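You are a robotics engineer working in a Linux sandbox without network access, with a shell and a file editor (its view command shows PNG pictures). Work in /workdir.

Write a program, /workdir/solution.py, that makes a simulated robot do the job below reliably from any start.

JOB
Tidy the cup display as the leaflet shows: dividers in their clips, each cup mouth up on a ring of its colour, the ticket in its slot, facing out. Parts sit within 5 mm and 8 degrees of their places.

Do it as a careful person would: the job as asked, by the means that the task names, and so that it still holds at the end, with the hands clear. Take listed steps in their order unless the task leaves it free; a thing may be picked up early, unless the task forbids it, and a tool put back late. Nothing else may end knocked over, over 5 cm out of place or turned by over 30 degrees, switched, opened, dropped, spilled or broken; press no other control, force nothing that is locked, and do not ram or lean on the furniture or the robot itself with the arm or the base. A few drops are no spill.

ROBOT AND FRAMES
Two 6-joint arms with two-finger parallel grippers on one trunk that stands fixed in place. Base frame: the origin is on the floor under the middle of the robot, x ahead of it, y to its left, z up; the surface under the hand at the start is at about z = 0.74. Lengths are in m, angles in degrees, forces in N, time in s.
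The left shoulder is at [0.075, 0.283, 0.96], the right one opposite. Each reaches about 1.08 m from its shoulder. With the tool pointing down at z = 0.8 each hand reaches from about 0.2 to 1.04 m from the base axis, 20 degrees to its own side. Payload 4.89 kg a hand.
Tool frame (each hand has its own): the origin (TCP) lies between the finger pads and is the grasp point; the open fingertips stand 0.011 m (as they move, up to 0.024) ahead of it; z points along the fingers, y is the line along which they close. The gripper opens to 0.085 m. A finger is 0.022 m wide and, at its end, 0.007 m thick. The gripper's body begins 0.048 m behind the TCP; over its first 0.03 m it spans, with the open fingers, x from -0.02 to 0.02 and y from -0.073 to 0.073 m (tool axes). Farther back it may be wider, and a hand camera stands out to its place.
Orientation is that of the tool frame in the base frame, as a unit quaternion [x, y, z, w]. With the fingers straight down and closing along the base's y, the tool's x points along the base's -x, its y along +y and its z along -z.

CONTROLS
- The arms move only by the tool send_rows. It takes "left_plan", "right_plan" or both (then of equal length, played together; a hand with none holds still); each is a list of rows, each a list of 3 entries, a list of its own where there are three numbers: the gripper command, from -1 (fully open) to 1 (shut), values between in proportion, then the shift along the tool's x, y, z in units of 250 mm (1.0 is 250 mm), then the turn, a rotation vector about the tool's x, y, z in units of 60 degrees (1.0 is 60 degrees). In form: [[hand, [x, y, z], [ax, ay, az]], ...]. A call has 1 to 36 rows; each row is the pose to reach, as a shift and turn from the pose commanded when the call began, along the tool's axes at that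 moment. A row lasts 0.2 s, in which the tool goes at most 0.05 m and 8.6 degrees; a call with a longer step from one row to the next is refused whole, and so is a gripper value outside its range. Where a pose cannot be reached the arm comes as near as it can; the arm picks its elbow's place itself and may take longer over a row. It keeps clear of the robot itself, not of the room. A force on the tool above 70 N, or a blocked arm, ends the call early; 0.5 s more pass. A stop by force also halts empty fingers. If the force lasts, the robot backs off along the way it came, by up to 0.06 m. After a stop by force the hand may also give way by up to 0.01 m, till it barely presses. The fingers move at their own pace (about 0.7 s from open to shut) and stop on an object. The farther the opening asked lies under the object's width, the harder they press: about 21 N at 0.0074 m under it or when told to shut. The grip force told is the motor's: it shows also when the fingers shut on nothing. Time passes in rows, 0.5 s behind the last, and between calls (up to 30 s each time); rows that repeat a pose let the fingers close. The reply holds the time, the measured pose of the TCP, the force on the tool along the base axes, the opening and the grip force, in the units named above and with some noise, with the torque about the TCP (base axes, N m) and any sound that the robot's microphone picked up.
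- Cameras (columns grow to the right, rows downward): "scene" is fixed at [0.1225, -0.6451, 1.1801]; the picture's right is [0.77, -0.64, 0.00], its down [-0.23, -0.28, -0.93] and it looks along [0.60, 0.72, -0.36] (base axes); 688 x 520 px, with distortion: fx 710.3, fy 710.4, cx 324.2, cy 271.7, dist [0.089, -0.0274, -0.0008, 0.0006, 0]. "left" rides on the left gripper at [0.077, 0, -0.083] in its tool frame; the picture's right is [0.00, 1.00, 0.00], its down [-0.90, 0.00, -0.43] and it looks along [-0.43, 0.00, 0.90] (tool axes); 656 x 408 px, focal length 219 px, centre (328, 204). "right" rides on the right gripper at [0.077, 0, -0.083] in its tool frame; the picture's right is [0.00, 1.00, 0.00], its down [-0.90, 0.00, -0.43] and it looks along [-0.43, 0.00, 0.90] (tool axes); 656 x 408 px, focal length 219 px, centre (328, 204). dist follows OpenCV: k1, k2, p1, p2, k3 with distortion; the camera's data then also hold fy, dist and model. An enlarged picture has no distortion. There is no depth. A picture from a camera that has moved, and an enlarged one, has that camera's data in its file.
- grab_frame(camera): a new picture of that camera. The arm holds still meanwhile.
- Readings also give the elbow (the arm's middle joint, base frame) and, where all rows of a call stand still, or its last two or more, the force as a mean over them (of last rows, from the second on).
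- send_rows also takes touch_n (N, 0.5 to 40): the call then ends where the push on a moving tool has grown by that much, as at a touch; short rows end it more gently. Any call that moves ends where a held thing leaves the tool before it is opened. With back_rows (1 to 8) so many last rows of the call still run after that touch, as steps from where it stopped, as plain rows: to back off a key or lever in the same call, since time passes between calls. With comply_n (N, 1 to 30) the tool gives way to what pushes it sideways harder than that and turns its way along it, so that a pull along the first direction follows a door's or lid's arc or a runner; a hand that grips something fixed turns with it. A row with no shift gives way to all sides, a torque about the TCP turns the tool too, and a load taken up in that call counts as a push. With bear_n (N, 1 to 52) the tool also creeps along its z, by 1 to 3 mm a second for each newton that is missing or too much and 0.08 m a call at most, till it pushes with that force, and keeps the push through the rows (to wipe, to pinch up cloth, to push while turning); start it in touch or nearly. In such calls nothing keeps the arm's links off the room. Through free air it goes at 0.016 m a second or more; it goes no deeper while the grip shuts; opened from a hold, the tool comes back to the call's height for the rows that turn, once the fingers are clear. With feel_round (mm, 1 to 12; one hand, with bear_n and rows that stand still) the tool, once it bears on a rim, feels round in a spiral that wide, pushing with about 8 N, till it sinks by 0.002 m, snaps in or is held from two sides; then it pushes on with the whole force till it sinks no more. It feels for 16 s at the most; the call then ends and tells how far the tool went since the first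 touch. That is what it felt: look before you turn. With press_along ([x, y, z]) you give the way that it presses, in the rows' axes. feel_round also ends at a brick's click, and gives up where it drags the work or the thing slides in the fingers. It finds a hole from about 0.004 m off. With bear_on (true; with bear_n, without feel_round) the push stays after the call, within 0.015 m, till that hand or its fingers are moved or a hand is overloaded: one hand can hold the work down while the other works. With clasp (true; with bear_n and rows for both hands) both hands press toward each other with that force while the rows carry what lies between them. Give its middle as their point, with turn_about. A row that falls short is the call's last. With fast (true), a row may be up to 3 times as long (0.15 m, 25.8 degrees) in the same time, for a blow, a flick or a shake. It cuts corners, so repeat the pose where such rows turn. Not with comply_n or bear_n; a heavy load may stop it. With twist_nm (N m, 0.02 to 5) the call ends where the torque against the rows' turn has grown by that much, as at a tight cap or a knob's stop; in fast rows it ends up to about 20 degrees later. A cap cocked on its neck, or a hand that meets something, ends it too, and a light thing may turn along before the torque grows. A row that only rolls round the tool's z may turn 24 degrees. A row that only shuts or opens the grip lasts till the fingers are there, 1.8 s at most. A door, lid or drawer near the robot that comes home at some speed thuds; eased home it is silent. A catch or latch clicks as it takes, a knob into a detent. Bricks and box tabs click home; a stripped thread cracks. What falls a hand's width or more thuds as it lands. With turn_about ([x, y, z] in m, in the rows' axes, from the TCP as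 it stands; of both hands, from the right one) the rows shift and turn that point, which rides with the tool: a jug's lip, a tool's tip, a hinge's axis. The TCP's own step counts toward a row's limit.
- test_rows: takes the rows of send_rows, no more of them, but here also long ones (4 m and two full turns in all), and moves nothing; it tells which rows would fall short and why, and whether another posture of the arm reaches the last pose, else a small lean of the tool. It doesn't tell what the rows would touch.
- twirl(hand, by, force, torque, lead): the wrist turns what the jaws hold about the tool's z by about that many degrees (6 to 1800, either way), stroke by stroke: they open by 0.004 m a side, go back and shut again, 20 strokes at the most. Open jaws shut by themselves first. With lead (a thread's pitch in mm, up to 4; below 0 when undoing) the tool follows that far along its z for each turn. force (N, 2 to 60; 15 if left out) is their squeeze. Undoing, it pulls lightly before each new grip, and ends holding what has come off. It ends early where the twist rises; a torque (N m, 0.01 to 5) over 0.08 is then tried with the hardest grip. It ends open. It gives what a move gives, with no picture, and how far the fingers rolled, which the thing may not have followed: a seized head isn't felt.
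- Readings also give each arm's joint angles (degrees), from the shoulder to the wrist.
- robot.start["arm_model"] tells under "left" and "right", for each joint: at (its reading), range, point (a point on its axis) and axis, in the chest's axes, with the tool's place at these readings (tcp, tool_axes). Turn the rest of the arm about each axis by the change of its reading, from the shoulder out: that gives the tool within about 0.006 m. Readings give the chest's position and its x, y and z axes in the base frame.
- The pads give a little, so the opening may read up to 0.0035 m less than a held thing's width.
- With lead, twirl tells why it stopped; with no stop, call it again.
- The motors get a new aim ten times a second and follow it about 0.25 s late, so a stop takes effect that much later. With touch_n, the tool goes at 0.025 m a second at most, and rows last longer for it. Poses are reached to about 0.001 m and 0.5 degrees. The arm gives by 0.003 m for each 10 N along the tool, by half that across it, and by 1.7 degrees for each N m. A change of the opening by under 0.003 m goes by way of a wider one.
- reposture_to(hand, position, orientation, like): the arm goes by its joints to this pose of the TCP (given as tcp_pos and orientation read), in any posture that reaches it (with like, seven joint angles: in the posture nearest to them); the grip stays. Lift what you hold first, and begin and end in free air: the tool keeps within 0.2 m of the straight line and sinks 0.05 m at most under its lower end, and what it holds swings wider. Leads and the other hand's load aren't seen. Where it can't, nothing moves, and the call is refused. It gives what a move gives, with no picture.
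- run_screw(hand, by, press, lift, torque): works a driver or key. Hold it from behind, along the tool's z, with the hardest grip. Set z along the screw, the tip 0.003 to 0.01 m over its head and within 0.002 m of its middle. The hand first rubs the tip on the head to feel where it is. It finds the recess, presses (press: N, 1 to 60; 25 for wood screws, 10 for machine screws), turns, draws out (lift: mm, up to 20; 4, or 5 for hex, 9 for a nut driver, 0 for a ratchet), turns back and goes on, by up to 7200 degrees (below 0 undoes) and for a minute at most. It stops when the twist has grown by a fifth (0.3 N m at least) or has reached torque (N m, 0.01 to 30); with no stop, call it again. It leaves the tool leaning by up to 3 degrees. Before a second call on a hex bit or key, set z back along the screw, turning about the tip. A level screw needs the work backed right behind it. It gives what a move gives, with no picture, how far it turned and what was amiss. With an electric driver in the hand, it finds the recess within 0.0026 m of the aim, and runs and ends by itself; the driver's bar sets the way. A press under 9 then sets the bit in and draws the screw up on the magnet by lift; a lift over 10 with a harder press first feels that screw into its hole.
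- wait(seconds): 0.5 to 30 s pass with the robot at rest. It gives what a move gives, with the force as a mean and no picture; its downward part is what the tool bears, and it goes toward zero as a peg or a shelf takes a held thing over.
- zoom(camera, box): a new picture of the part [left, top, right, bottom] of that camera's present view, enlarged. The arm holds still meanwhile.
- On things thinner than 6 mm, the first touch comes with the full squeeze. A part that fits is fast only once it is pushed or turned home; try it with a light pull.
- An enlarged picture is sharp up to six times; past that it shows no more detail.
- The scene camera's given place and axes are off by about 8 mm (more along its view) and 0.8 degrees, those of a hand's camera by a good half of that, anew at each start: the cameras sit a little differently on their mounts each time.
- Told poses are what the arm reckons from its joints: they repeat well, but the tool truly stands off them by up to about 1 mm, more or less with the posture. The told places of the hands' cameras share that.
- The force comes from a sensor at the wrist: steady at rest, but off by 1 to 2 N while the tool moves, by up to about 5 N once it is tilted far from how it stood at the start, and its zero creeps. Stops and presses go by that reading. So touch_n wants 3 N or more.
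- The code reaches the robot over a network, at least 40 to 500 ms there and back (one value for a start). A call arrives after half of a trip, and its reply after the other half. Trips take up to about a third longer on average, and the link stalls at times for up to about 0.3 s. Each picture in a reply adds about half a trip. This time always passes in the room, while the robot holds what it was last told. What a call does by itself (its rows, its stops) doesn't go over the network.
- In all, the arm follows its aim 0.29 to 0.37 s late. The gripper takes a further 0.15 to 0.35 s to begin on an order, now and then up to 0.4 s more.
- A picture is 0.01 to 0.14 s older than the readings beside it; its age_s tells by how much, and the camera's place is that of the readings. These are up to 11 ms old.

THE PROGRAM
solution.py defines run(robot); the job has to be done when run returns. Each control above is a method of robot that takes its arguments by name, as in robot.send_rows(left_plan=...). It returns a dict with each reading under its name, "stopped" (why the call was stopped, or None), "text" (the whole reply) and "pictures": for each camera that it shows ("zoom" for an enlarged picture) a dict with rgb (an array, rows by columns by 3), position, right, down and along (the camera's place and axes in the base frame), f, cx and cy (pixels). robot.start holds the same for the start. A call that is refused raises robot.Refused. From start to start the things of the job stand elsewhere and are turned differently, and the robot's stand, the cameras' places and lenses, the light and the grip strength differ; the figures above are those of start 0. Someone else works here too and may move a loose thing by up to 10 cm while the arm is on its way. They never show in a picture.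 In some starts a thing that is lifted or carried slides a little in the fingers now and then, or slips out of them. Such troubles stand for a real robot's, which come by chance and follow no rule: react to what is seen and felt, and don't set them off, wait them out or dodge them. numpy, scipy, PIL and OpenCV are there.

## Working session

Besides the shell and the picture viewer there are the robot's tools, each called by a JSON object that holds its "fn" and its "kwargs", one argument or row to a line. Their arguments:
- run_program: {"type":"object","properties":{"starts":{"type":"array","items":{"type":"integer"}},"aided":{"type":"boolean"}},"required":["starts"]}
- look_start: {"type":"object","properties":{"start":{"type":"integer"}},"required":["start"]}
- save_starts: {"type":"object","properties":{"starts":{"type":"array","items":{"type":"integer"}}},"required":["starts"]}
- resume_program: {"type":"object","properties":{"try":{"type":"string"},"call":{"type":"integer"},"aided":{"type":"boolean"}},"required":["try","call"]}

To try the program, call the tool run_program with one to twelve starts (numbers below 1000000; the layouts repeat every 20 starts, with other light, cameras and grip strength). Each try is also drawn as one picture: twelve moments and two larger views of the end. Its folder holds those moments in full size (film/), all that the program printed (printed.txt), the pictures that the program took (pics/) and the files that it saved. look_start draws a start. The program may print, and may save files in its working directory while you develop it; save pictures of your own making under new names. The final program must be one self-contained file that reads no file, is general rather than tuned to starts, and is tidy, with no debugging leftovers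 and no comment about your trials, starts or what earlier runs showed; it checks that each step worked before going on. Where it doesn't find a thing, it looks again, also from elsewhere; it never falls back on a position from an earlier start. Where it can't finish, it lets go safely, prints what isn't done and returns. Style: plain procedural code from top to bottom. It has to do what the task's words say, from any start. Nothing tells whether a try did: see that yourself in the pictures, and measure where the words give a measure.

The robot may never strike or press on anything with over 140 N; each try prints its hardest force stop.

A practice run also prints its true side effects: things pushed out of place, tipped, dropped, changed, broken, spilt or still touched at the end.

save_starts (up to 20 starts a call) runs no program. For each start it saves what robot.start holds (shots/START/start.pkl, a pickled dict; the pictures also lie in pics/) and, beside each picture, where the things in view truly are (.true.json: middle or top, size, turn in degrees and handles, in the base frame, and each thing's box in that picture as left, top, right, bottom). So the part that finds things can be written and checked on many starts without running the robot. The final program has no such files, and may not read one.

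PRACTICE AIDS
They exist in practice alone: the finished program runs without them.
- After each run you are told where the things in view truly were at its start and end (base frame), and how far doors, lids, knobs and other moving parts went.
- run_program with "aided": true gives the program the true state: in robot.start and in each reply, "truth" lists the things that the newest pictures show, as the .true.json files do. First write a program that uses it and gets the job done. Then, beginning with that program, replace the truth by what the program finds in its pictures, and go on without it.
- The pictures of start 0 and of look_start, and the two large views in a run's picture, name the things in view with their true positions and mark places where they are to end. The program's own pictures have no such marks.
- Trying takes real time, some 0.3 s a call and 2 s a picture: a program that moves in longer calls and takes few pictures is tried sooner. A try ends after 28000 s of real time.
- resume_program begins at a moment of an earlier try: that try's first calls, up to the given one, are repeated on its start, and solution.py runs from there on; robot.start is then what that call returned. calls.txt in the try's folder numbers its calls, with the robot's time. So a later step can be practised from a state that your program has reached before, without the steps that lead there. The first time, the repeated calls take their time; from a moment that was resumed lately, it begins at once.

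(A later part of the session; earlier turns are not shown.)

```bash
cd /workdir; cat src/p1_core.py
```

```text
"""Tidies the cup display: dividers into their clips, cups onto their rings, ticket into its slot.

Everything is found with the hands' cameras. Poses are 4 x 4 matrices, lengths are in m and
angles in degrees. These plain records are passed about:

thing  a cup or a plate (divider or ticket): its kind, colour and pose
solid  a box or a cone that is to be kept clear of, or that may hide something
view   a picture, as maps of light and colour, with the pose of the tool that took it
grip   a way to hold a thing: the tool's pose in the thing's frame and the fingers' openings
plan   a thing, a hand, a grip, the hold as it really is, and the goal that the thing is to go to
S      all that is known of the robot and the table at present
"""
from itertools import product
from types import SimpleNamespace

import cv2
import numpy as np
from scipy import ndimage
from scipy.optimize import least_squares, minimize
from scipy.spatial.transform import Rotation

# The robot.
SIDE = {"left": 1, "right": -1}
OTHER = {"left": "right", "right": "left"}
ARM_BASE = np.array([0.06, 0.42, 0.96])
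UPPER_ARM, FOREARM, WRIST_ASIDE, WRIST_AHEAD, HAND_LENGTH = 0.425, 0.392, 0.134, 0.1, 0.242
JOINT_RANGE = np.array([[-100, 100], [-70, 100], [14, 155], [-40, 220], [22, 158], [-168, 168]])
TRUNK_FRONT = 0.23
OPEN, FINGER_WIDTH = 0.085, 0.022
CAMERA = np.array([[0, -0.9026, -0.4305, 0.077], [1, 0, 0, 0], [0, -0.4305, 0.9026, -0.083], [0, 0, 0, 1]])

# The shelf, from its middle ring: x toward its back wall, y to the left, z up from its floor.
FLOOR = 0.012
RINGS = np.array([[x, y, 0] for x in (0.067, 0, -0.067) for y in (0.067, -0.067, 0)])
RING_RADII = (0.0216, 0.0250)
CLIP_Y = 0.1105
SLOT_X, SLOT_DEPTH = -0.122, 0.010
# Its parts as boxes: floor, front wall, back wall, ticket holder and the four clips.
SHELF_PARTS = [([-0.131, -0.125, -FLOOR], [0.1115, 0.125, 0]),
               ([-0.112, -0.125, 0], [-0.107, 0.125, 0.018]),
               ([0.1065, -0.125, 0], [0.1115, 0.125, 0.040]),
               ([-0.129, -0.038, 0], [-0.116, 0.038, 0.010]),
               *(([x, y - 0.006, 0], [x + 0.013, y + 0.006, z])
                 for x, z in ((-0.107, 0.016), (0.0935, 0.03)) for y in (CLIP_Y, -CLIP_Y))]

# The parts, from their middles. A cup's z points to its mouth, a plate's y across its faces.
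CUP_HALF, CUP_FOOT, CUP_RIM, CUP_SLOPE = 0.0315, 0.0208, 0.0285, 5.7
CUP_PRINT = (-0.025, 0.029)
CUP_LYING = (83, 0.025)
CUP_NESTED = 0.017
PLATE_HALF = {"divider": np.array([0.105, 0.0015, 0.045]), "ticket": np.array([0.035, 0.002, 0.021])}
PLATE_COUNT = {"divider": 2, "ticket": 1}
PART_COUNT = len(RINGS) + sum(PLATE_COUNT.values())
PRINT_LINE = {"divider": (-0.039, 0.010), "ticket": (0.0135, 0.022)}
RACK_FLOOR = 0.006
LEAFLET_WIDTH, LEAFLET_LENGTH = 0.42, 0.31
HUES = {"red": (0, 15), "orange": (27, 12), "green": (130, 40), "blue": (220, 28)}
CUP_COLOURS = ("green", "orange", "blue")

# How far from its expected outline the edges of a held plate are sought, round by round.
SLIDE_MARGINS = (0.014, 0.008, 0.004, 0.0025)

UP = np.array([0, 0, 1.0])
TOOL_DOWN = np.diag([-1.0, 1, -1, 1])
BACK = np.array([[1, 0, 0, 0], [0, 1, 0, 0], [0, 0, 1, -0.14], [0, 0, 0, 1]])

S = SimpleNamespace()


class Trouble(Exception):
    """A step did not go as planned."""


# ---------------------------------------------------------------- poses

def shift(offset):
    offset = np.asarray(offset, float)
    pose = np.tile(np.eye(4), offset.shape[:-1] + (1, 1))
    pose[..., :3, 3] = offset
    return pose


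def turn(vector):
    vector = np.asarray(vector, float)
    pose = np.tile(np.eye(4), vector.shape[:-1] + (1, 1))
    matrices = Rotation.from_rotvec(vector.reshape(-1, 3), degrees=True).as_matrix()
    pose[..., :3, :3] = matrices.reshape(vector.shape + (3,))
    return pose


def about(axis, angle):
    return turn(np.multiply.outer(angle, np.eye(3)["xyz".index(axis)]))


def raised(pose, height):
    return shift(np.multiply.outer(height, UP)) @ pose


def inverse(pose):
    return np.linalg.inv(pose)


def rotation_of(pose):
    return Rotation.from_matrix(pose[..., :3, :3]).as_rotvec(degrees=True)


def carried(pose, points):
    return points @ np.swapaxes(pose[..., :3, :3], -1, -2) + pose[..., None, :3, 3]


def length(vectors):
    return np.sqrt((np.asarray(vectors) ** 2).sum(-1))


def unit(vectors):
    return vectors / (length(vectors)[..., None] + 1e-12)


def heading(vectors):
    return np.degrees(np.arctan2(vectors[..., 1], vectors[..., 0]))


def toward(angle):
    angle = np.radians(angle)
    return np.stack([np.cos(angle), np.sin(angle), np.zeros_like(angle)], -1)


def tilt(pose):
    return np.degrees(np.arccos(np.clip(pose[..., 2, 2], -1, 1)))


def wrapped(angle):
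    return (angle + 180) % 360 - 180


def grid(*axes):
    return np.stack(np.meshgrid(*axes, indexing="ij"), -1).astype(float)


def tool_pose(values):
    """A tool pose from x, y, z, its lean about the base's x and y, and its spin."""
    values = np.asarray(values, float)
    return shift(values[..., :3]) @ turn(values[..., 3:] * [1, 1, 0]) @ about("z", values[..., 5]) @ TOOL_DOWN


def tool_values(pose):
    upright = pose @ TOOL_DOWN
    lean = unit(np.cross(UP, upright[:3, 2])) * tilt(upright)
    return np.r_[pose[:3, 3], lean[:2], heading((turn(-lean) @ upright)[:3, 0])]


# ---------------------------------------------------------------- the arms and the room they need

def posture(hand, poses):
    """The six joint angles and the corners of the arm, from the wrist to the shoulder."""
    side = SIDE[hand]
    base = ARM_BASE * [1, side, 1]
    tool_x, tool_z = poses[..., :3, 0], poses[..., :3, 2]
    wrist = poses[..., :3, 3] - HAND_LENGTH * tool_z
    out = np.maximum(length((wrist - base)[..., :2]), WRIST_ASIDE + 0.01)
    swing = heading(wrist - base) + side * np.degrees(np.arcsin(WRIST_ASIDE / out))
    ahead, aside = toward(swing), toward(swing + 90)
    axis = unit(np.cross(tool_z, aside))
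    knuckle = wrist - WRIST_AHEAD * axis
    far, high = ((knuckle - base) * ahead).sum(-1), knuckle[..., 2] - base[2]
    bend = np.arccos(np.clip((far ** 2 + high ** 2 - UPPER_ARM ** 2 - FOREARM ** 2) / (2 * UPPER_ARM * FOREARM), -1, 1))
    lift = np.arctan2(far, high) - np.arctan2(FOREARM * np.sin(bend), UPPER_ARM + FOREARM * np.cos(bend))
    pitch = np.arctan2(-axis[..., 2], (axis * ahead).sum(-1))
    yaw = np.arccos(np.clip((tool_z * aside).sum(-1), -1, 1))
    roll = np.arctan2((np.cross(axis, tool_x) * tool_z).sum(-1), -(tool_x * axis).sum(-1))
    angles = np.degrees(np.stack([-np.radians(swing), lift, bend, lift + bend - pitch, yaw, roll], -1))
    elbow = base + UPPER_ARM * (np.sin(lift)[..., None] * ahead + np.cos(lift)[..., None] * UP)
    inward = -side * WRIST_ASIDE * aside
    corners = [wrist, knuckle, knuckle - inward, elbow, elbow + inward, base + inward]
    return angles, np.stack(corners, -2)


def tool_at(hand, angles):
    """The tool's pose at these joint angles."""
    swing, lift, bend, pitch, yaw, roll = np.moveaxis(angles, -1, 0)
    shoulder = shift(ARM_BASE * [1, SIDE[hand], 1]) @ about("z", -swing) @ about("y", lift)
    elbow = shoulder @ shift(UPPER_ARM * UP) @ about("y", bend)
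    wrist = elbow @ shift([0, -SIDE[hand] * WRIST_ASIDE, FOREARM]) @ about("y", -pitch) @ shift([WRIST_AHEAD, 0, 0])
    return wrist @ about("x", 90 - yaw) @ TOOL_DOWN @ about("z", -roll) @ shift(HAND_LENGTH * UP)


def reaches(hand, poses, spare=0):
    angles, corners = posture(hand, poses)
    in_range = ((angles > JOINT_RANGE[:, 0] + spare) & (angles < JOINT_RANGE[:, 1] - spare)).all(-1)
    return in_range & (corners[..., :2, 0].min(-1) > TRUNK_FRONT)


def finger_tip(width):
    return np.sqrt(0.0575 ** 2 - (width / 2 - 0.006) ** 2) - 0.0332


def gripper_balls(width):
    """Balls (x, y, z, radius) in the tool frame that fill the gripper."""
    half, tip = width / 2, finger_tip(width)
    knob = np.array([half + 0.026, tip - 0.051])
    elbow = np.array([np.interp(width, [0, 0.05, OPEN], [0.057, 0.064, 0.065]), -0.063 - 0.28 * width])
    pivot = np.array([half + 0.005, tip - 0.046])
    finger = [[x, half + 0.0035, tip - z, 0.0037] for x in (-0.0078, 0, 0.0078) for z in np.linspace(0.0035, 0.034, 5)]
    finger += [[x, half + 0.0085, tip - z, 0.0044] for x in (-0.0035, 0.0035) for z in np.linspace(0.011, 0.039, 4)]
    for x in (-1, 1):
        finger += [[x * 0.0075, *point, 0.0068] for point in np.linspace(knob, elbow, 4)]
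        finger += [[x * 0.006, *(knob + pivot) / 2, 0.007]]
        finger += [[x * 0.0125, *point, 0.0075] for point in np.linspace(pivot, [0.012, -0.078], 4)]
    finger += [[0, 0.012, -0.068, 0.021], [0, 0.03, -0.085, 0.02]]
    body = [[0, 0, -z, 0.043] for z in np.linspace(0.125, 0.2, 4)]
    body += [[-0.04, 0, -0.095, 0.021], [-0.04, 0, -0.115, 0.021], [0.081, 0, -0.099, 0.021], [0.055, 0, -0.114, 0.016]]
    return np.vstack([finger, np.array(finger) * [1, -1, 1, 1], body])


def placed(poses, balls):
    centres = carried(poses, balls[:, :3])
    return np.concatenate([centres, np.broadcast_to(balls[:, 3:], centres.shape[:-1] + (1,))], -1)


def arm_balls(hand, poses):
    corners = posture(hand, poses)[1]
    balls = []
    for link, shares, radius in ((0, (-0.1, 0.45), 0.06), (1, (-0.1,), 0.068), (1, (0.45, 1.05), 0.078),
                                 (2, np.linspace(0.14, 1, 7), 0.06), (4, np.linspace(0, 1, 6), 0.075)):
        start, end = corners[..., link, None, :], corners[..., link + 1, None, :]
        centres = start + np.array(shares)[:, None] * (end - start)
        balls.append(np.concatenate([centres, np.full(centres.shape[:-1] + (1,), radius)], -1))
    return np.concatenate(balls, -2)


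def robot_balls(hand, poses, width):
    return np.concatenate([placed(poses, gripper_balls(width)), arm_balls(hand, poses)], -2)


def cup_radius(height):
    return CUP_FOOT + (height + CUP_HALF) * np.tan(np.radians(CUP_SLOPE))


def thing_balls(thing):
    """Balls in the thing's own frame that fill it."""
    if thing.kind == "cup":
        return np.array([[*(toward(angle) * (cup_radius(z) - 0.003) + z * UP), 0.004]
                         for z in (-0.0275, 0, 0.0275) for angle in range(0, 360, 30)])
    x, y, z = PLATE_HALF[thing.kind]
    spots = grid(np.linspace(y - x, x - y, int(x * 200)), [0], [y - z, 0, z - y]).reshape(-1, 3)
    return np.c_[spots, np.full(len(spots), y)]


def solid_box(pose, low, high):
    low, high = np.array(low), np.array(high)
    return SimpleNamespace(pose=pose @ shift((low + high) / 2), half=(high - low) / 2, cup=False)


def solid_of(thing):
    cup = thing.kind == "cup"
    half = np.array([CUP_RIM, CUP_RIM, CUP_HALF]) if cup else PLATE_HALF[thing.kind]
    return SimpleNamespace(pose=thing.pose, half=half, cup=cup)


def distance_to(solid, points):
    local = (points - solid.pose[:3, 3]) @ solid.pose[:3, :3]
    if solid.cup:
        wall = cup_radius(np.clip(local[..., 2], -CUP_HALF, CUP_HALF)) + 0.001
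        beyond = np.stack([length(local[..., :2]) - wall, abs(local[..., 2]) - CUP_HALF], -1)
    else:
        beyond = abs(local) - solid.half
    return length(np.maximum(beyond, 0)) + np.minimum(beyond.max(-1), 0)


def clearance(balls, obstacles, enough=0.05):
    """The least gap between each set of balls and the obstacles, counted up to enough."""
    flat = balls.reshape(-1, 4)
    gaps = np.full(len(flat), enough)
    bottom = flat[:, 2] - flat[:, 3]
    for solid in obstacles:
        extent = abs(solid.pose[:3, :3]) @ solid.half + enough
        near = np.flatnonzero(bottom < solid.pose[2, 3] + extent[2])
        for axis in (0, 1):
            near = near[abs(flat[near, axis] - solid.pose[axis, 3]) < extent[axis] + flat[near, 3]]
        gaps[near] = np.minimum(gaps[near], distance_to(solid, flat[near, :3]) - flat[near, 3])
    return gaps.reshape(balls.shape[:-1]).min(-1)


def gap_between(balls, others):
    balls, others = balls[..., None, :], others[..., None, :, :]
    return (length(balls[..., :3] - others[..., :3]) - balls[..., 3] - others[..., 3]).min((-1, -2))


def gap_between_arms(hand, poses, other_poses):
    hull = np.array([[0, 0, -0.02, 0.06], [0, 0, -0.08, 0.075], [0.07, 0, -0.1, 0.035], [0, 0, -0.17, 0.05]])
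    return gap_between(np.concatenate([placed(poses, hull), arm_balls(hand, poses)], -2),
                       np.concatenate([placed(other_poses, hull), arm_balls(OTHER[hand], other_poses)], -2))


# ---------------------------------------------------------------- readings and moves

def tool(hand):
    pose = shift(S.reading[hand + "_tcp_pos"])
    pose[:3, :3] = Rotation.from_quat(S.reading[hand + "_orientation"]).as_matrix()
    return pose


def opening(hand):
    return S.reading[hand + "_gripper_width"]


def squeeze(hand):
    return S.reading[hand + "_gripper_force"]


def wrist_force(hand):
    return np.array(S.reading[hand + "_wrist_force"])


def send(hand, poses, **options):
    """One call through the poses. Returns why it was stopped, or None."""
    steps = inverse(tool(hand)) @ np.array(poses)
    command = float(np.clip(1 - 2 * S.width[hand] / OPEN, -1, 1))
    rows = [[command, (step[:3, 3] / 0.25).tolist(), (rotation_of(step) / 60).tolist()] for step in steps]
    S.reading = S.robot.send_rows(**{hand + "_plan": rows}, **options)
    return S.reading["stopped"]


def follow(hand, path, step=0.04, **options):
    """Takes the tool in straight legs through the poses. Returns why it was stopped, or None."""
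    rows = [tool(hand)]
    for goal in path:
        start = rows[-1]
        leg = inverse(start) @ goal
        count = int(max(length(leg[:3, 3]) / step, length(rotation_of(leg)) / 7.5)) + 1
        shares = np.arange(1, count + 1)[:, None] / count
        rows.extend(start @ shift(shares * leg[:3, 3]) @ turn(shares * rotation_of(leg)))
    rows = np.array(rows[1:])
    while len(rows):
        within = length(rotation_of(inverse(tool(hand)) @ rows[:34])) < 150
        count = int(np.cumprod(within).sum())
        stopped = send(hand, rows[:count], **options)
        if stopped:
            return stopped
        miss = inverse(tool(hand)) @ rows[count - 1]
        if length(miss[:3, 3]) > 0.009 or length(rotation_of(miss)) > 2:
            return "the arm fell short"
        rows = rows[count:]
    return None


def move(hand, *path, **options):
    stopped = follow(hand, path, **options)
    if stopped:
        raise Trouble(f"a move of the {hand} hand ended early ({stopped})")


def set_fingers(hand, width):
    S.width[hand] = width
    send(hand, [tool(hand)] * 2)
```

```bash
cd /workdir; tail -70 runs/051_start9915/calls.txt | cut -c1-260; ls runs/051_start9915/pics | grep png | tail -30; cat dev/measure.py
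```

```text
362 794.4 s wait
363 795.9 s send_rows
364 797.4 s wait
365 798.8 s wait
366 800.2 s wait
367 802.4 s send_rows
368 803.9 s wait
369 805.3 s wait
370 806.7 s wait
371 808.3 s send_rows
372 808.7 s grab_frame
373 810.8 s send_rows
374 816.0 s send_rows
375 818.2 s send_rows
376 818.7 s grab_frame
377 820.3 s send_rows
378 822.2 s send_rows
379 824.1 s send_rows
380 826.3 s send_rows
381 826.7 s grab_frame
382 831.4 s send_rows
383 838.1 s send_rows
384 838.6 s grab_frame
385 840.2 s send_rows
386 843.4 s send_rows
387 845.5 s send_rows
388 847.0 s send_rows
389 848.6 s send_rows
390 853.0 s send_rows
391 853.5 s grab_frame
392 856.5 s send_rows
393 858.4 s send_rows
394 860.4 s send_rows
395 862.5 s send_rows
396 863.0 s grab_frame
397 868.0 s send_rows
398 873.6 s send_rows
399 874.1 s grab_frame
400 878.7 s send_rows
401 879.2 s grab_frame
402 884.0 s send_rows
403 884.4 s grab_frame
404 886.0 s send_rows
405 889.2 s send_rows
406 891.3 s send_rows
407 893.1 s send_rows
408 894.6 s send_rows
409 900.8 s send_rows
410 904.8 s send_rows
411 905.2 s grab_frame
412 906.0 s grab_frame
413 908.9 s send_rows
414 909.4 s grab_frame
415 910.1 s grab_frame
416 912.4 s send_rows
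417 914.8 s send_rows
418 916.8 s send_rows
419 918.9 s send_rows
420 919.3 s grab_frame
421 920.0 s grab_frame
422 927.8 s send_rows
423 932.2 s send_rows
424 932.6 s grab_frame
425 935.9 s send_rows
426 936.4 s grab_frame
427 939.0 s send_rows
428 939.5 s grab_frame
429 943.9 s send_rows
430 945.3 s send_rows
431 950.2 s send_rows
339_right.png
343_left.png
350_left.png
355_left.png
357_left.png
374_left.png
377_left.png
382_left.png
385_left.png
392_left.png
397_left.png
401_right.png
418_right.png
422_right.png
428_right.png
431_left.png
438_left.png
443_left.png
447_right.png
449_right.png
451_right.png
459_right.png
460_left.png
462_right.png
463_left.png
468_right.png
469_left.png
473_left.png
475_left.png
477_left.png
import numpy as np,sys
# shelf x y yaw | dividers (x y yaw) | ticket x y yaw | cups in the listed order
R={
2000:("0.678 0.023 -92","0.692 0.132 -2 0.684 -0.088 -2","0.565 0.028 -92","b .685 -.044 o .754 .02 g .757 .088 b .619 -.041 o .62 .025 g .622 .091 g .69 .088 b .751 -.048 o .688 .023"),
3301:("0.686 -0.078 -96",".707 .03 -6 .684 -.189 -6",".573 -.066 -96","b .687 -.145 o .761 -.087 g .768 -.02 b .621 -.14 o .629 -.073 g .636 -.006 g .701 -.014 b .754 -.152 o .693 -.079"),
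4403:("0.609 -0.034 -87",".613 .075 3 .623 -.144 3",".495 -.04 -87","b .621 -.1 o .683 -.031 g .68 .036 b .552 -.104 o .616 -.035 g .614 .032 g .547 .029 b .687 -.098 o .55 -.038"),
5504:("0.738 -0.019 -89",".746 .092 1 .75 -.129 1",".625 -.021 -89","b .682 -.087 o .814 -.017 g .812 .05 b .749 -.085 o .746 -.018 g .746 .048 g .679 .046 b .816 -.084 o .678 -.02"),
6607:("0.562 0.113 178",".671 .101 88 .453 .106 88",".565 .226 178","b .494 .107 o .56 .037 g .626 .036 b .496 .173 o .562 .104 g .631 .169 g .628 .101 b .492 .04 o .564 .171"),
7709:("0.621 0.021 -89",".629 .132 1 .632 -.088 1",".507 .02 -89","b .631 -.044 o .696 .022 g .695 .089 b .563 -.046 o .629 .022 g .562 .088 g .629 .09 b .697 -.044 o .562 .022"),
8813:("0.671 0.072 176",".779 .054 86 .561 .071 86",".679 .185 176","b .603 .068 o .665 -.003 g .732 -.008 b .608 .136 o .669 .065 g .742 .125 g .737 .059 b .596 .002 o .677 .128"),
9915:("0.606 0.071 180",".716 .061 90 .497 .061 90",".606 .184 180","b .538 .062 o .606 -.005 g .673 -.005 b .539 .129 o .607 .062 g .673 .063 g .673 .13 b .538 -.004 o .606 .125"),
1218:("0.758 0.066 -89",".765 .175 1 .77 -.044 1",".644 .064 -89","b .769 -.001 o .834 .068 g .831 .134 b .701 0 o .767 .066 g .698 .131 g .765 .133 b .835 .001 o .698 .065"),
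1319:("0.605 0.022 93",".601 -.087 3 .59 .132 3",".718 .028 93","b .592 .09 o .53 .019 g .534 -.049 b .659 .092 o .596 .022 g .667 -.041 g .599 -.045 b .525 .085 o .662 .025"),
}
def measure(k,sh,dv,tk,cu):
    x,y,yaw=map(float,sh.split());a=np.radians(yaw+90);M=np.array([[np.cos(a),-np.sin(a)],[np.sin(a),np.cos(a)]]);o=np.array([x,y])+M@[0.0087,0]
    loc=lambda p:(np.array(p,float)-o)@M*1000
    d=np.array(dv.split(),float).reshape(2,3);t=np.array(tk.split(),float);c=cu.split()
    de=[np.hypot(loc(p[:2])[0],abs(loc(p[:2])[1])-110.5) for p in d]
    te=np.hypot(loc(t[:2])[0]+122,loc(t[:2])[1])
    ce=[];rings=set()
    for i in range(0,27,3):
        p=loc(c[i+1:i+3]);col={'g':67,'o':0,'b':-67}[c[i]];row=round(p[0]/67)*67;rings.add((row,col));ce.append(np.hypot(p[0]-row,p[1]-col))
    print(k,'dividers',np.round(de,1),'turn',[(p[2]-yaw)%180-90 for p in d],'ticket',round(te,1),'turn',(t[2]-yaw+180)%360-180,'cups max',round(max(ce),1),np.round(ce,1),'rings',len(rings))
if __name__=='__main__':
    for k,v in R.items(): measure(k,*v)
```

```bash
cd /workdir; python3 - <<'E'
import cv2,numpy as np
names=['428_right','431_left','438_left','443_left','447_right','449_right','451_right','459_right','460_left','462_right','463_left','468_right','469_left','473_left','475_left','477_left']
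ims=[]
for n in names:
    im=cv2.imread(f'runs/051_start9915/pics/{n}.png')
    cv2.putText(im,n,(5,20),0,0.7,(0,255,255),2)
    ims.append(im)
rows=[np.hstack(ims[i:i+3]+[np.zeros_like(ims[0])]*(3-len(ims[i:i+3]))) for i in range(0,16,3)]
cv2.imwrite('view/t9915a.png',np.vstack(rows[:3]))
cv2.imwrite('view/t9915b.png',np.vstack(rows[3:]))
E
cat src/p3_plan.py
```

```text
# ---------------------------------------------------------------- getting about

def all_but(thing):
    return [other for other in S.things if other is not thing]


def solids(left_out=None):
    """All that the robot has to keep clear of, the table first."""
    table = solid_box(np.eye(4), [0.1, -2, 0], [2, 2, S.table])
    shelf = shelf_solids() if S.shelf else []
    return [table] + S.fixed + S.racks + shelf + [solid_of(thing) for thing in all_but(left_out)]


def line_over(hand, goal, vias, winding):
    start, end = tool_values(tool(hand)), tool_values(goal)
    end[5] = start[5] + wrapped(end[5] - start[5]) + 360 * winding
    corners = np.array([start[:2], *vias, end[:2]])
    marks = np.r_[0, np.cumsum(length(np.diff(corners, axis=0)) + 1e-6)]
    count = int(max(marks[-1] / 0.025, length((end - start)[3:]) / 7)) + 2
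    values = np.linspace(start, end, count)
    for axis in (0, 1):
        values[:, axis] = np.interp(np.linspace(0, marks[-1], count), marks, corners[:, axis])
    return tool_pose(values)


def line_of_joints(hand, goal):
    start, end = posture(hand, np.array([tool(hand), goal]))[0]
    return tool_at(hand, np.linspace(start, end, int(abs(end - start).sum() / 6) + 2))


def route(hand, poses, load, obstacles):
    """The line of poses raised just enough to pass over the obstacles, with its cost. None if that can't be done."""
    if abs(np.diff(posture(hand, poses)[0][:, 5])).max() > 90:
        return None
    lifts = np.arange(0, 0.34, 0.015)
    ladder = raised(poses[:, None], lifts)
    balls = robot_balls(hand, ladder, max(opening(hand), S.width[hand]))
    if load is not None:
        balls = np.concatenate([balls, placed(ladder, load)], -2)
    blocked = clearance(balls, obstacles, 0.02) < 0.016
    if blocked[:, -1].any():
        return None
    needed = (blocked * (lifts + 0.015)).max(1)
    tops = ndimage.maximum_filter1d(needed, 3)
    order = np.arange(len(poses))
    tops = (tops - 0.02 * abs(order[:, None] - order)).max(1)
    poses = raised(poses, tops)
    apart = gap_between_arms(hand, np.array([tool(hand), *poses]), tool(OTHER[hand]))
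    if not reaches(hand, poses, -4)[1:].all() or apart.min() < min(0.01, apart[0] - 0.002):
        return None
    return len(poses) * 0.025 + tops.sum() * 0.4, poses


def best_route(hand, goal, load=None, left_out=None):
    obstacles = solids(left_out)
    middle = (tool(hand)[:2, 3] + goal[:2, 3]) / 2
    detours = [[middle + offset] for offset in ([-0.12, 0], [-0.24, 0], [0, 0.15], [0, -0.15], [0.12, 0])]
    best = None
    for vias in [[]] + detours:
        for winding in (0, 1, -1):
            found = route(hand, line_over(hand, goal, vias, winding), load, obstacles)
            if found and (best is None or found[0] < best[0]):
                best = found
        if best and best[1][:, 2, 3].max() < max(tool(hand)[2, 3], goal[2, 3]) + 0.1:
            break
    best = best or route(hand, line_of_joints(hand, goal), load, obstacles)
    return best[1] if best else None


def free_route(hand, goal, load=None, left_out=None):
    path = best_route(hand, goal, load, left_out)
    if path is None:
        raise Trouble(f"the {hand} hand has no free way")
    return path


def travel(hand, goal):
    """Takes the empty hand over all that stands in between to the goal."""
    path = free_route(hand, goal)
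    if path[0][2, 3] > tool(hand)[2, 3] + 0.002:
        move(hand, path[0])
    move(hand, *path[1:], path[-1], goal, step=0.045)


def parking(hand):
    return tool_pose([0.42, 0.5 * SIDE[hand], S.table + 0.27, 0, 0, 0])


def park(hand):
    if length((tool(hand) - parking(hand))[:3, 3]) > 0.02:
        travel(hand, parking(hand))


def park_both():
    for hand in sorted(SIDE, key=lambda hand: best_route(hand, parking(hand)) is None):
        park(hand)


def roomy(hand, poses):
    """Which poses the hand can go to with room to spare, also for the other hand to set down what it holds."""
    good = reaches(hand, poses, 3) & (gap_between_arms(hand, poses, tool(OTHER[hand])) > 0.03)
    if S.holding:
        good &= gap_between_arms(hand, poses, S.holding.goal @ S.holding.hold) > 0.035
    return good & (clearance(robot_balls(hand, poses, S.width[hand]), solids()) > 0.02)


def viewpoints(hand, target, distances):
    """The free poses whose camera has the target clear of the fingers, and from which side each sees it."""
    spin, lean_x, lean_y, aside, distance = grid(np.arange(-180, 180, 30), [-22, 0, 22], [-25, 0, 22],
                                                 [-0.8, -0.4, 0, 0.4, 0.8], distances).reshape(-1, 5).T
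    sight = unit(np.c_[np.full_like(aside, -0.14), aside, np.ones_like(aside)])
    poses = shift(target) @ about("z", spin) @ TOOL_DOWN @ about("x", lean_x) @ about("y", lean_y)
    poses = poses @ shift(-CAMERA[:3, 3] - sight * distance[:, None])
    poses = poses[roomy(hand, poses)]
    return poses, unit((poses @ CAMERA)[:, :3, 3] - target)


def aim_camera(hand, target, sides, distance=0.24):
    """Brings the hand's camera to see the target from as near to one of the sides as it can. False if it can't."""
    poses, seen_from = viewpoints(hand, target, [distance, 1.25 * distance])
    astray = np.degrees(np.arccos(np.clip(seen_from @ unit(np.array(sides, float)).T, -1, 1))).min(1)
    rolls = abs(posture(hand, poses)[0][:, 5] - posture(hand, tool(hand))[0][5])
    cost = astray + 0.1 * rolls + 0.15 * tilt(poses @ TOOL_DOWN) + 60 * length((poses @ CAMERA)[:, :3, 3] - target)
    for pose in poses[np.argsort(cost)[:5]]:
        if best_route(hand, pose) is not None:
            travel(hand, pose)
            return True
    return False


def look_at(hand, target, sides, distance=0.24):
    if not aim_camera(hand, target, sides, distance):
        raise Trouble(f"the {hand} hand can't get a view")
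    return look(hand)


# ---------------------------------------------------------------- choosing grasps

def rim_grips():
    """Ways to pinch a cup's wall at the rim, one finger inside. Even the hardest squeeze does no harm there.

    The shallow one is for a cup that sits in another.
    """
    grips, ways = [], [(0.021, lean, abs(lean) * 0.1) for lean in (0, -10, 10, -20, 20)] + [(0.012, 0, 5)]
    for (depth, lean, cost), flip in product(ways, (0, 180)):
        sin, cos = np.sin(np.radians(lean)), np.cos(np.radians(lean))
        span = FINGER_WIDTH / 2 * (1 / cos + cos) + depth * abs(sin)
        inward = span ** 2 / (16 * CUP_RIM)
        aside = (depth - FINGER_WIDTH / 2 * abs(sin) / cos) * sin / 2
        wall = shift([0, cup_radius(CUP_HALF) - inward, CUP_HALF]) @ about("x", -CUP_SLOPE) @ TOOL_DOWN
        pose = wall @ shift([-aside, 0, 0]) @ about("y", lean) @ shift((depth - finger_tip(0)) * UP) @ about("z", flip)
        grips.append(SimpleNamespace(pose=pose, cost=cost, open=0.02, shut=0, span=0))
    return grips


def body_grips(leans):
    """Ways to hold a cup gently across its body, with the tool leaning so far from its mouth."""
    grips = []
    for (depth, gap, cost), lean in product(((0.013, 0.067, 0), (0.008, 0.059, 2)), (*leans, *np.negative(leans))):
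        width = 2 * cup_radius(0.002 + FINGER_WIDTH / 2 / np.sin(np.radians(abs(lean))))
        pose = shift(0.002 * UP) @ TOOL_DOWN @ about("y", lean) @ shift((depth - finger_tip(width)) * UP)
        grips.append(SimpleNamespace(pose=pose, cost=cost + abs(abs(lean) - 60) * 0.03, open=gap, span=width))
    return grips


def end_grips():
    """Ways to hold a lying cup gently by its mouth and its foot, for where there is no room beside it."""
    span = 2 * CUP_HALF
    return [SimpleNamespace(pose=about("z", roll) @ about("y", 90) @ about("z", flip) @ shift(-finger_tip(span) * UP),
                            cost=3 + 0.03 * abs(roll), open=span + 0.01, span=span)
            for roll, flip in product((0, -15, 15, -30, 30, -45, 45), (90, -90))]


def plate_grips(kind, shares=(0,)):
    """Ways to pinch a plate's top edge, at these shares of the way from its middle to its ends."""
    height, width = {"divider": (0.035, 0.022), "ticket": (0.027, 0.014)}[kind]
    leans = {"divider": (0, -10, 10, -20, 20, -28, 28), "ticket": (0, -10, 10, -20, 20)}[kind]
    return [SimpleNamespace(pose=shift([share * PLATE_HALF[kind][0], 0, height]) @ TOOL_DOWN @ about("y", lean),
                            cost=abs(lean) * 0.08 + 5 * abs(share), open=width, shut=0, span=0)
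            for share, lean in product(shares, leans)]


def ease(hand, poses, width, obstacles):
    """How good each pose is to come down to and go up from; -inf where that can't be done."""
    scores = np.full(len(poses), -np.inf)
    good = np.flatnonzero(reaches(hand, poses) & reaches(hand, raised(poses, 0.07)))
    balls = robot_balls(hand, raised(poses[good, None], np.array([0, 0.015, 0.035, 0.06])), width)
    gaps = clearance(balls, obstacles[1:], 0.012).min(1)
    above = (balls[..., 2] - balls[..., 3]).min((1, 2)) > S.table + 0.004
    apart = gap_between_arms(hand, raised(poses[good], 0.07), parking(OTHER[hand]))
    cramped = sum(~reaches(hand, raised(poses[good], 0.07), spare) for spare in (5, 12)) + (apart < 0.12)
    merit = 2.5 * np.log(np.maximum(gaps, 1e-4) / 0.012) - 0.6 * cramped
    scores[good] = np.where(above & (gaps > 0.0015) & (apart > 0.04), merit, -np.inf)
    return scores


def roll_of(hand, poses):
    return posture(hand, poses)[0][..., 5]


def strain(hand, poses):
    """How far the poses are from the hand's easy way of pointing down."""
    return (tilt(poses @ TOOL_DOWN) / 60) ** 2 + 0.004 * abs(roll_of(hand, poses))


def new_plan(thing, hand, grip, score=0):
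    """origin is where the thing can be put back, final whether the goal is its place, prop the other hand's part."""
    return SimpleNamespace(thing=thing, hand=hand, grip=grip, hold=grip.pose, score=score,
                           goal=None, origin=None, final=False, prop=None)


def best_transfer(thing, grips, goals, costs=0):
    """The best hand, hold and goal to take the thing to one of the goal poses. None if there is none.

    After troubles in a row the choice is shaken, so that the same way isn't tried for ever.
    """
    obstacles = solids(thing)
    spins = about("z", np.arange(0, 360, 10 if thing.kind == "cup" and abs(thing.pose[2, 2]) > 0.95 else 180))
    best = None
    for hand, grip in product(SIDE, grips):
        holds = spins @ grip.pose
        shake = S.setbacks * S.chance.random(len(holds))
        picks = ease(hand, thing.pose @ holds, grip.open, obstacles) - grip.cost - shake
        if picks.max() <= (best.score if best else -np.inf):
            continue
        ends = goals @ (holds if thing.kind == "ticket" else holds[:1])[:, None]
        puts, rolls = np.array([ease(hand, poses, grip.open, obstacles) for poses in ends]), roll_of(hand, ends)
        turns = abs(roll_of(hand, thing.pose @ holds)[:, None] - rolls)
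        scores = picks[:, None] + puts - costs - 0.006 * turns - 0.002 * abs(rolls)
        pick, put = np.unravel_index(scores.argmax(), scores.shape)
        if scores.max() > (best.score if best else -np.inf):
            goal = ends[min(pick, len(ends) - 1), put] @ inverse(holds[pick])
            best = new_plan(thing, hand, grip, scores.max())
            best.hold, best.goal, best.final = holds[pick], goal, True
    return best


def spun(poses, step):
    """The poses turned every way about the vertical through each."""
    poses = np.reshape(poses, (-1, 1, 4, 4))
    spots = shift(poses[..., :3, 3])
    return (spots @ about("z", np.arange(0, 360, step)) @ inverse(spots) @ poses).reshape(-1, 4, 4)


def free_spots(cup, hands, goal):
    """Spots on the table with room all round that the hands reach, and what each costs in way."""
    spots = grid(np.arange(*S.area[0], 0.025), np.arange(*S.area[1], 0.025), [S.table + CUP_HALF]).reshape(-1, 3)
    room = np.min([distance_to(solid, spots) for solid in solids(cup)[1:]], axis=0)
    way = length(spots - cup.pose[:3, 3]) + 0.6 * length(spots - goal[:3, 3])
    costs = 6 * way + 40 * np.maximum(0.1 - room, 0)
    handy = np.any([reaches(hand, raised(shift(spots) @ TOOL_DOWN, 0.1), 10) for hand in hands], axis=0)
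    costs[(room < 0.055) | ~handy] = np.inf
    chosen = []
    for index in np.argsort(costs):
        if costs[index] < np.inf and len(chosen) < 10 and (length(spots[chosen] - spots[index]) > 0.07).all():
            chosen.append(index)
    return shift(spots[chosen] * [1, 1, 0]), costs[chosen]


def ease_of_any(hands, goals, grips, cup):
    obstacles = solids(cup)
    return np.max([ease(hand, goals @ grip.pose, grip.open, obstacles) for hand, grip in product(hands, grips)], axis=0)


def plan_cup(cup, goal):
    """The next move of a cup: onto its ring if it can, else to where a hand that reaches the ring gets it."""
    goals = spun(goal, 10)
    plan = best_transfer(cup, rim_grips(), goals) if tilt(cup.pose) < 50 else None
    if plan:
        return plan
    hands = [hand for hand in SIDE if ease_of_any([hand], goals, rim_grips(), cup).max() > -np.inf]
    return plan_aside(cup, hands, goal)


def plan_aside(cup, hands, goal):
    """A move of a cup to a free spot that the hands reach: upright if it can, else lying."""
    upright = cup.pose[2, 2] > 0.95
    spots, costs = free_spots(cup, hands, goal)
    if not len(spots):
        return None
    standing, _, lying = (spun(spots @ rest, 30) for rest in resting_poses(S.table)[:3])
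    costs = np.repeat(costs, 12)
    leans = [lean for lean in (60, 53, 67, 46, 74, 82, 90, 100, 112, 124, 136) if abs(lean - tilt(cup.pose)) < 65]
    grips = [] if upright else body_grips(leans)
    plan = best_transfer(cup, grips + (rim_grips() if tilt(cup.pose) < 50 else []), standing, costs + 4)
    if not plan and not upright:
        next_time = ease_of_any(SIDE, lying, body_grips([46]), cup)
        plan = best_transfer(cup, grips + end_grips(), lying, costs + 12 - next_time)
    if plan:
        plan.final = False
    return plan


# ---------------------------------------------------------------- choosing how to pick up a fallen plate

def edge_spots(plate, shares):
    """Frames along a plate's edges, z inward and y out of its upper face, each with the way to the far edge."""
    x, _, z = PLATE_HALF[plate.kind]
    upper = about("z", 0 if plate.pose[2, 1] > 0 else 180)
    return [(upper @ about("y", angle) @ shift([share * (reach - 0.013), 0, half]) @ TOOL_DOWN, 2 * half)
            for angle, half, reach in ((0, z, x), (90, x, z), (180, z, x), (270, x, z)) for share in shares]


def edge_grip(plate, spot, across, slant, width, fingers, cost):
    """The tool at a slant to the plate, its lower pad just short of the edge. The far edge is the hinge for lifting."""
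    lower = shift([0, -PLATE_HALF[plate.kind][1], 0])
    fingers = fingers @ shift(-finger_tip(width) * UP)
    pose = spot @ lower @ about("x", slant) @ shift([0, width / 2 - 0.0025, 0]) @ fingers
    return SimpleNamespace(pose=pose, hold=spot @ fingers, hinge=spot @ lower @ shift(across * UP), slant=slant,
                           cost=cost, open=width, shut=0, span=0)


def scoop_grips(plate):
    """Ways to pinch an edge that has room for a finger under it."""
    grips = []
    for slant, depth, skew in product((0, 20, 35, 50), (0.018, 0.012, 0.008), (0, -25, 25)):
        sunk = (depth + FINGER_WIDTH / 2 * np.sin(np.radians(abs(skew)))) * np.sin(np.radians(slant))
        width = 0.0025 + (0.008 + sunk) / np.cos(np.radians(slant))
        cost = 0.03 * slant + 0.02 * abs(skew) + 0.035 / depth
        for (spot, across), flip in product(edge_spots(plate, (0, -0.5, 0.5, -1, 1)), (0, 180)):
            fingers = about("y", skew) @ shift(depth * UP) @ about("z", flip)
            grips.append(edge_grip(plate, spot, across, slant, width, fingers, cost + 6 * length(spot[:3, 3])))
    return grips


def prop_grips(plate):
    """Ways to tip up a divider that lies flat: one fingertip presses on it and draws its edge against the other pad.

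    The pad gets no purchase on the edge at its foot.
    """
    grips = []
    for (spot, across), flip in product(edge_spots(plate, (0, -0.3, 0.3, -0.6, 0.6)), (0, 180)):
        if not plate.read or spot[2, 2] < 0.5:
            cost = 20 * abs(inverse(spot)[0, 3]) + 40 * (across - 0.09)
            grips.append(edge_grip(plate, spot, across, 88.5, 0.082, shift(-0.0011 * UP) @ about("z", flip), cost))
    return grips


def clamp_grips(plate):
    """Ways to hold the lying ticket by two opposite edges that leave room for the other hand at its top."""
    grips = []
    for (spot, across), lean, depth in product(edge_spots(plate, (-1, 0, 1)), (0, -20, 20), (0.0014, 0.006)):
        if (across > 0.05) == (abs(spot[0, 3] * spot[2, 3]) < 1e-6):
            ahead = finger_tip(across) + FINGER_WIDTH / 2 * np.tan(np.radians(abs(lean)))
            pose = spot @ shift([0, -depth, across / 2]) @ about("x", 90) @ about("y", lean) @ shift(-ahead * UP)
            cost = 0.05 * abs(lean) - 150 * depth - 40 * across + 6
            grips.append(SimpleNamespace(pose=pose, hold=pose, hinge=spot, slant=0, cost=cost,
                                         open=across + 0.009, shut=across - 0.009, span=0))
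    return grips


def swung(grip, angles):
    """How a plate moves, in its own frame, as the gripped edge goes up by the angles."""
    return grip.hinge @ about("x", angles) @ inverse(grip.hinge)


def rated(plate, grips, hand):
    """The grips that the hand can come to along its fingers' line, as plans, the best first."""
    plans, obstacles = [], solids(plate)
    for width in {grip.open for grip in grips}:
        alike = [grip for grip in grips if grip.open == width]
        poses = plate.pose @ np.array([grip.pose for grip in alike])
        ways = poses[:, None] @ shift(np.outer([0, -0.012, -0.03, -0.06], UP))
        ways = np.concatenate([ways, raised(ways[:, -1:], 0.04), raised(ways[:, :1], 0.2)], 1)
        good = np.flatnonzero(reaches(hand, ways, 4).all(1))
        gaps = clearance(robot_balls(hand, ways[good], width), obstacles, 0.012).min(1)
        for index, gap in zip(good[gaps > -0.001], gaps[gaps > -0.001]):
            grip, pose = alike[index], poses[index]
            score = 1.5 * np.log(gap + 0.002) - grip.cost - strain(hand, pose) - S.setbacks * S.chance.random()
            plans.append(new_plan(plate, hand, grip, score))
    return sorted(plans, key=lambda plan: -plan.score)


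def plan_propped(plate, prop, angle):
    """How the other hand picks up a divider that is propped up by the angle. None if there is no way."""
    pose, flat = plate.pose @ swung(prop.grip, angle), plate.pose
    there = pose @ prop.hold @ np.array([np.eye(4), BACK])
    balls = robot_balls(prop.hand, there[0], prop.grip.open)
    if not reaches(prop.hand, there, 4).all() or clearance(balls, solids(plate)) < 0.001:
        return None
    plate.pose = pose
    plans = rated(plate, scoop_grips(plate), OTHER[prop.hand])
    plate.pose = flat
    for plan in plans[:150]:
        pick = pose @ plan.hold
        apart = gap_between_arms(plan.hand, pick @ shift(-0.06 * UP), there).min()
        if min(apart, gap_between(robot_balls(plan.hand, pick, plan.grip.open), balls)) > 0.02:
            plan.score, plan.prop, plan.prop_angle = plan.score + prop.score + 4, prop, angle
            return plan
    return None


def plan_pickup(plate):
    """The best plan to pick up a plate as it lies, or None."""
    grips = scoop_grips(plate) + (clamp_grips(plate) if plate.kind == "ticket" else [])
    plans = [plan for hand in SIDE for plan in rated(plate, grips, hand)[:1]]
    if plate.kind == "divider" and plate.pose[2, 3] < floor_under(plate.pose[None, :3, 3])[0] + 0.016:
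        props = [prop for hand in SIDE for prop in rated(plate, prop_grips(plate), hand)[:14]]
        plans += [plan_propped(plate, prop, 25) or plan_propped(plate, prop, 19) or plan_propped(plate, prop, 13)
                  for prop in props]
    return max(filter(None, plans), key=lambda plan: plan.score, default=None)


def held_out(plan):
    """The poses in free air between the arms in which a hand can hold out its plate, and what each costs."""
    heights, leans = S.table + np.array([0.28, 0.38]), np.arange(-90, 91, 22.5)
    values = grid([0.46, 0.58], [-0.12, 0, 0.12], heights, leans, leans, np.arange(0, 360, 30)).reshape(-1, 6)
    tools = tool_pose(values) @ shift(-inverse(plan.hold)[:3, 3])
    tools = tools[reaches(plan.hand, tools, 12) & (tilt(tools @ TOOL_DOWN) < 95)]
    tools = tools[clearance(robot_balls(plan.hand, tools, plan.grip.open), solids(plan.thing)) > 0.04]
    return tools @ inverse(plan.hold), strain(plan.hand, tools)


def ease_of_hold(plan, goals):
    """Aims the plan at the goal that suits its hold best, and tells how well. It takes a pinch at the plate's top."""
    if plan.grip.shut or abs(plan.hold[0, 3]) > 0.053 or tilt(plan.hold @ TOOL_DOWN) > 45:
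        return -np.inf
    ends = goals @ plan.hold
    scores = ease(plan.hand, ends, plan.grip.open, solids(plan.thing)) - 0.002 * abs(roll_of(plan.hand, ends))
    plan.goal = goals[scores.argmax()]
    return scores.max()


def handover_grips(kind):
    """Ways to pinch any edge of a plate in free air."""
    longer = shift((PLATE_HALF[kind] @ [1, 0, -1]) * UP)
    edges = [(about("y", angle), (0, -0.4, 0.4)) for angle in (0, 180)]
    edges += [(about("y", angle) @ longer, [0]) for angle in (90, -90)]
    return [SimpleNamespace(**vars(grip) | {"pose": edge @ grip.pose @ about("z", flip)})
            for edge, shares in edges for grip in plate_grips(kind, shares) for flip in (0, 180)]


def plan_handover(plan, goals):
    """Plans for the other hand to take the held plate, by its top if it can, each with a pose. The best come first."""
    plate, giver, taker = plan.thing, plan.hand, OTHER[plan.hand]
    poses, costs = held_out(plan)
    leaves = reaches(giver, poses @ plan.hold @ BACK, 8)
    poses, costs = poses[leaves], costs[leaves]
    fingers = placed(plan.hold, gripper_balls(plan.grip.open))
    options = []
    for grip in handover_grips(plate.kind):
        ways = grip.pose @ np.array([np.eye(4), shift(-0.04 * UP), BACK])
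        if gap_between(placed(ways, gripper_balls(grip.open)), fingers).min() < 0.008:
            continue
        taking = new_plan(plate, taker, grip)
        merit = max(ease_of_hold(taking, goals), -12) - grip.cost
        good = np.flatnonzero(reaches(taker, poses[:, None] @ ways, 12).all(1))
        picks = poses[good] @ grip.pose
        scores = merit - costs[good] - strain(taker, picks)
        gives = poses[good] @ plan.hold
        room = np.min([gap_between(arm_balls(taker, picks), arm_balls(giver, gives)) - 0.03,
                       gap_between_arms(taker, picks @ BACK, gives), gap_between_arms(giver, gives @ BACK, picks),
                       clearance(robot_balls(taker, picks @ BACK, grip.open), solids(plate))], axis=0)
        options += [(scores[k], taking, poses[good[k]]) for k in np.argsort(-scores) if room[k] > 0.025][:3]
    return [option[1:] for option in sorted(options, key=lambda option: -option[0])]
```

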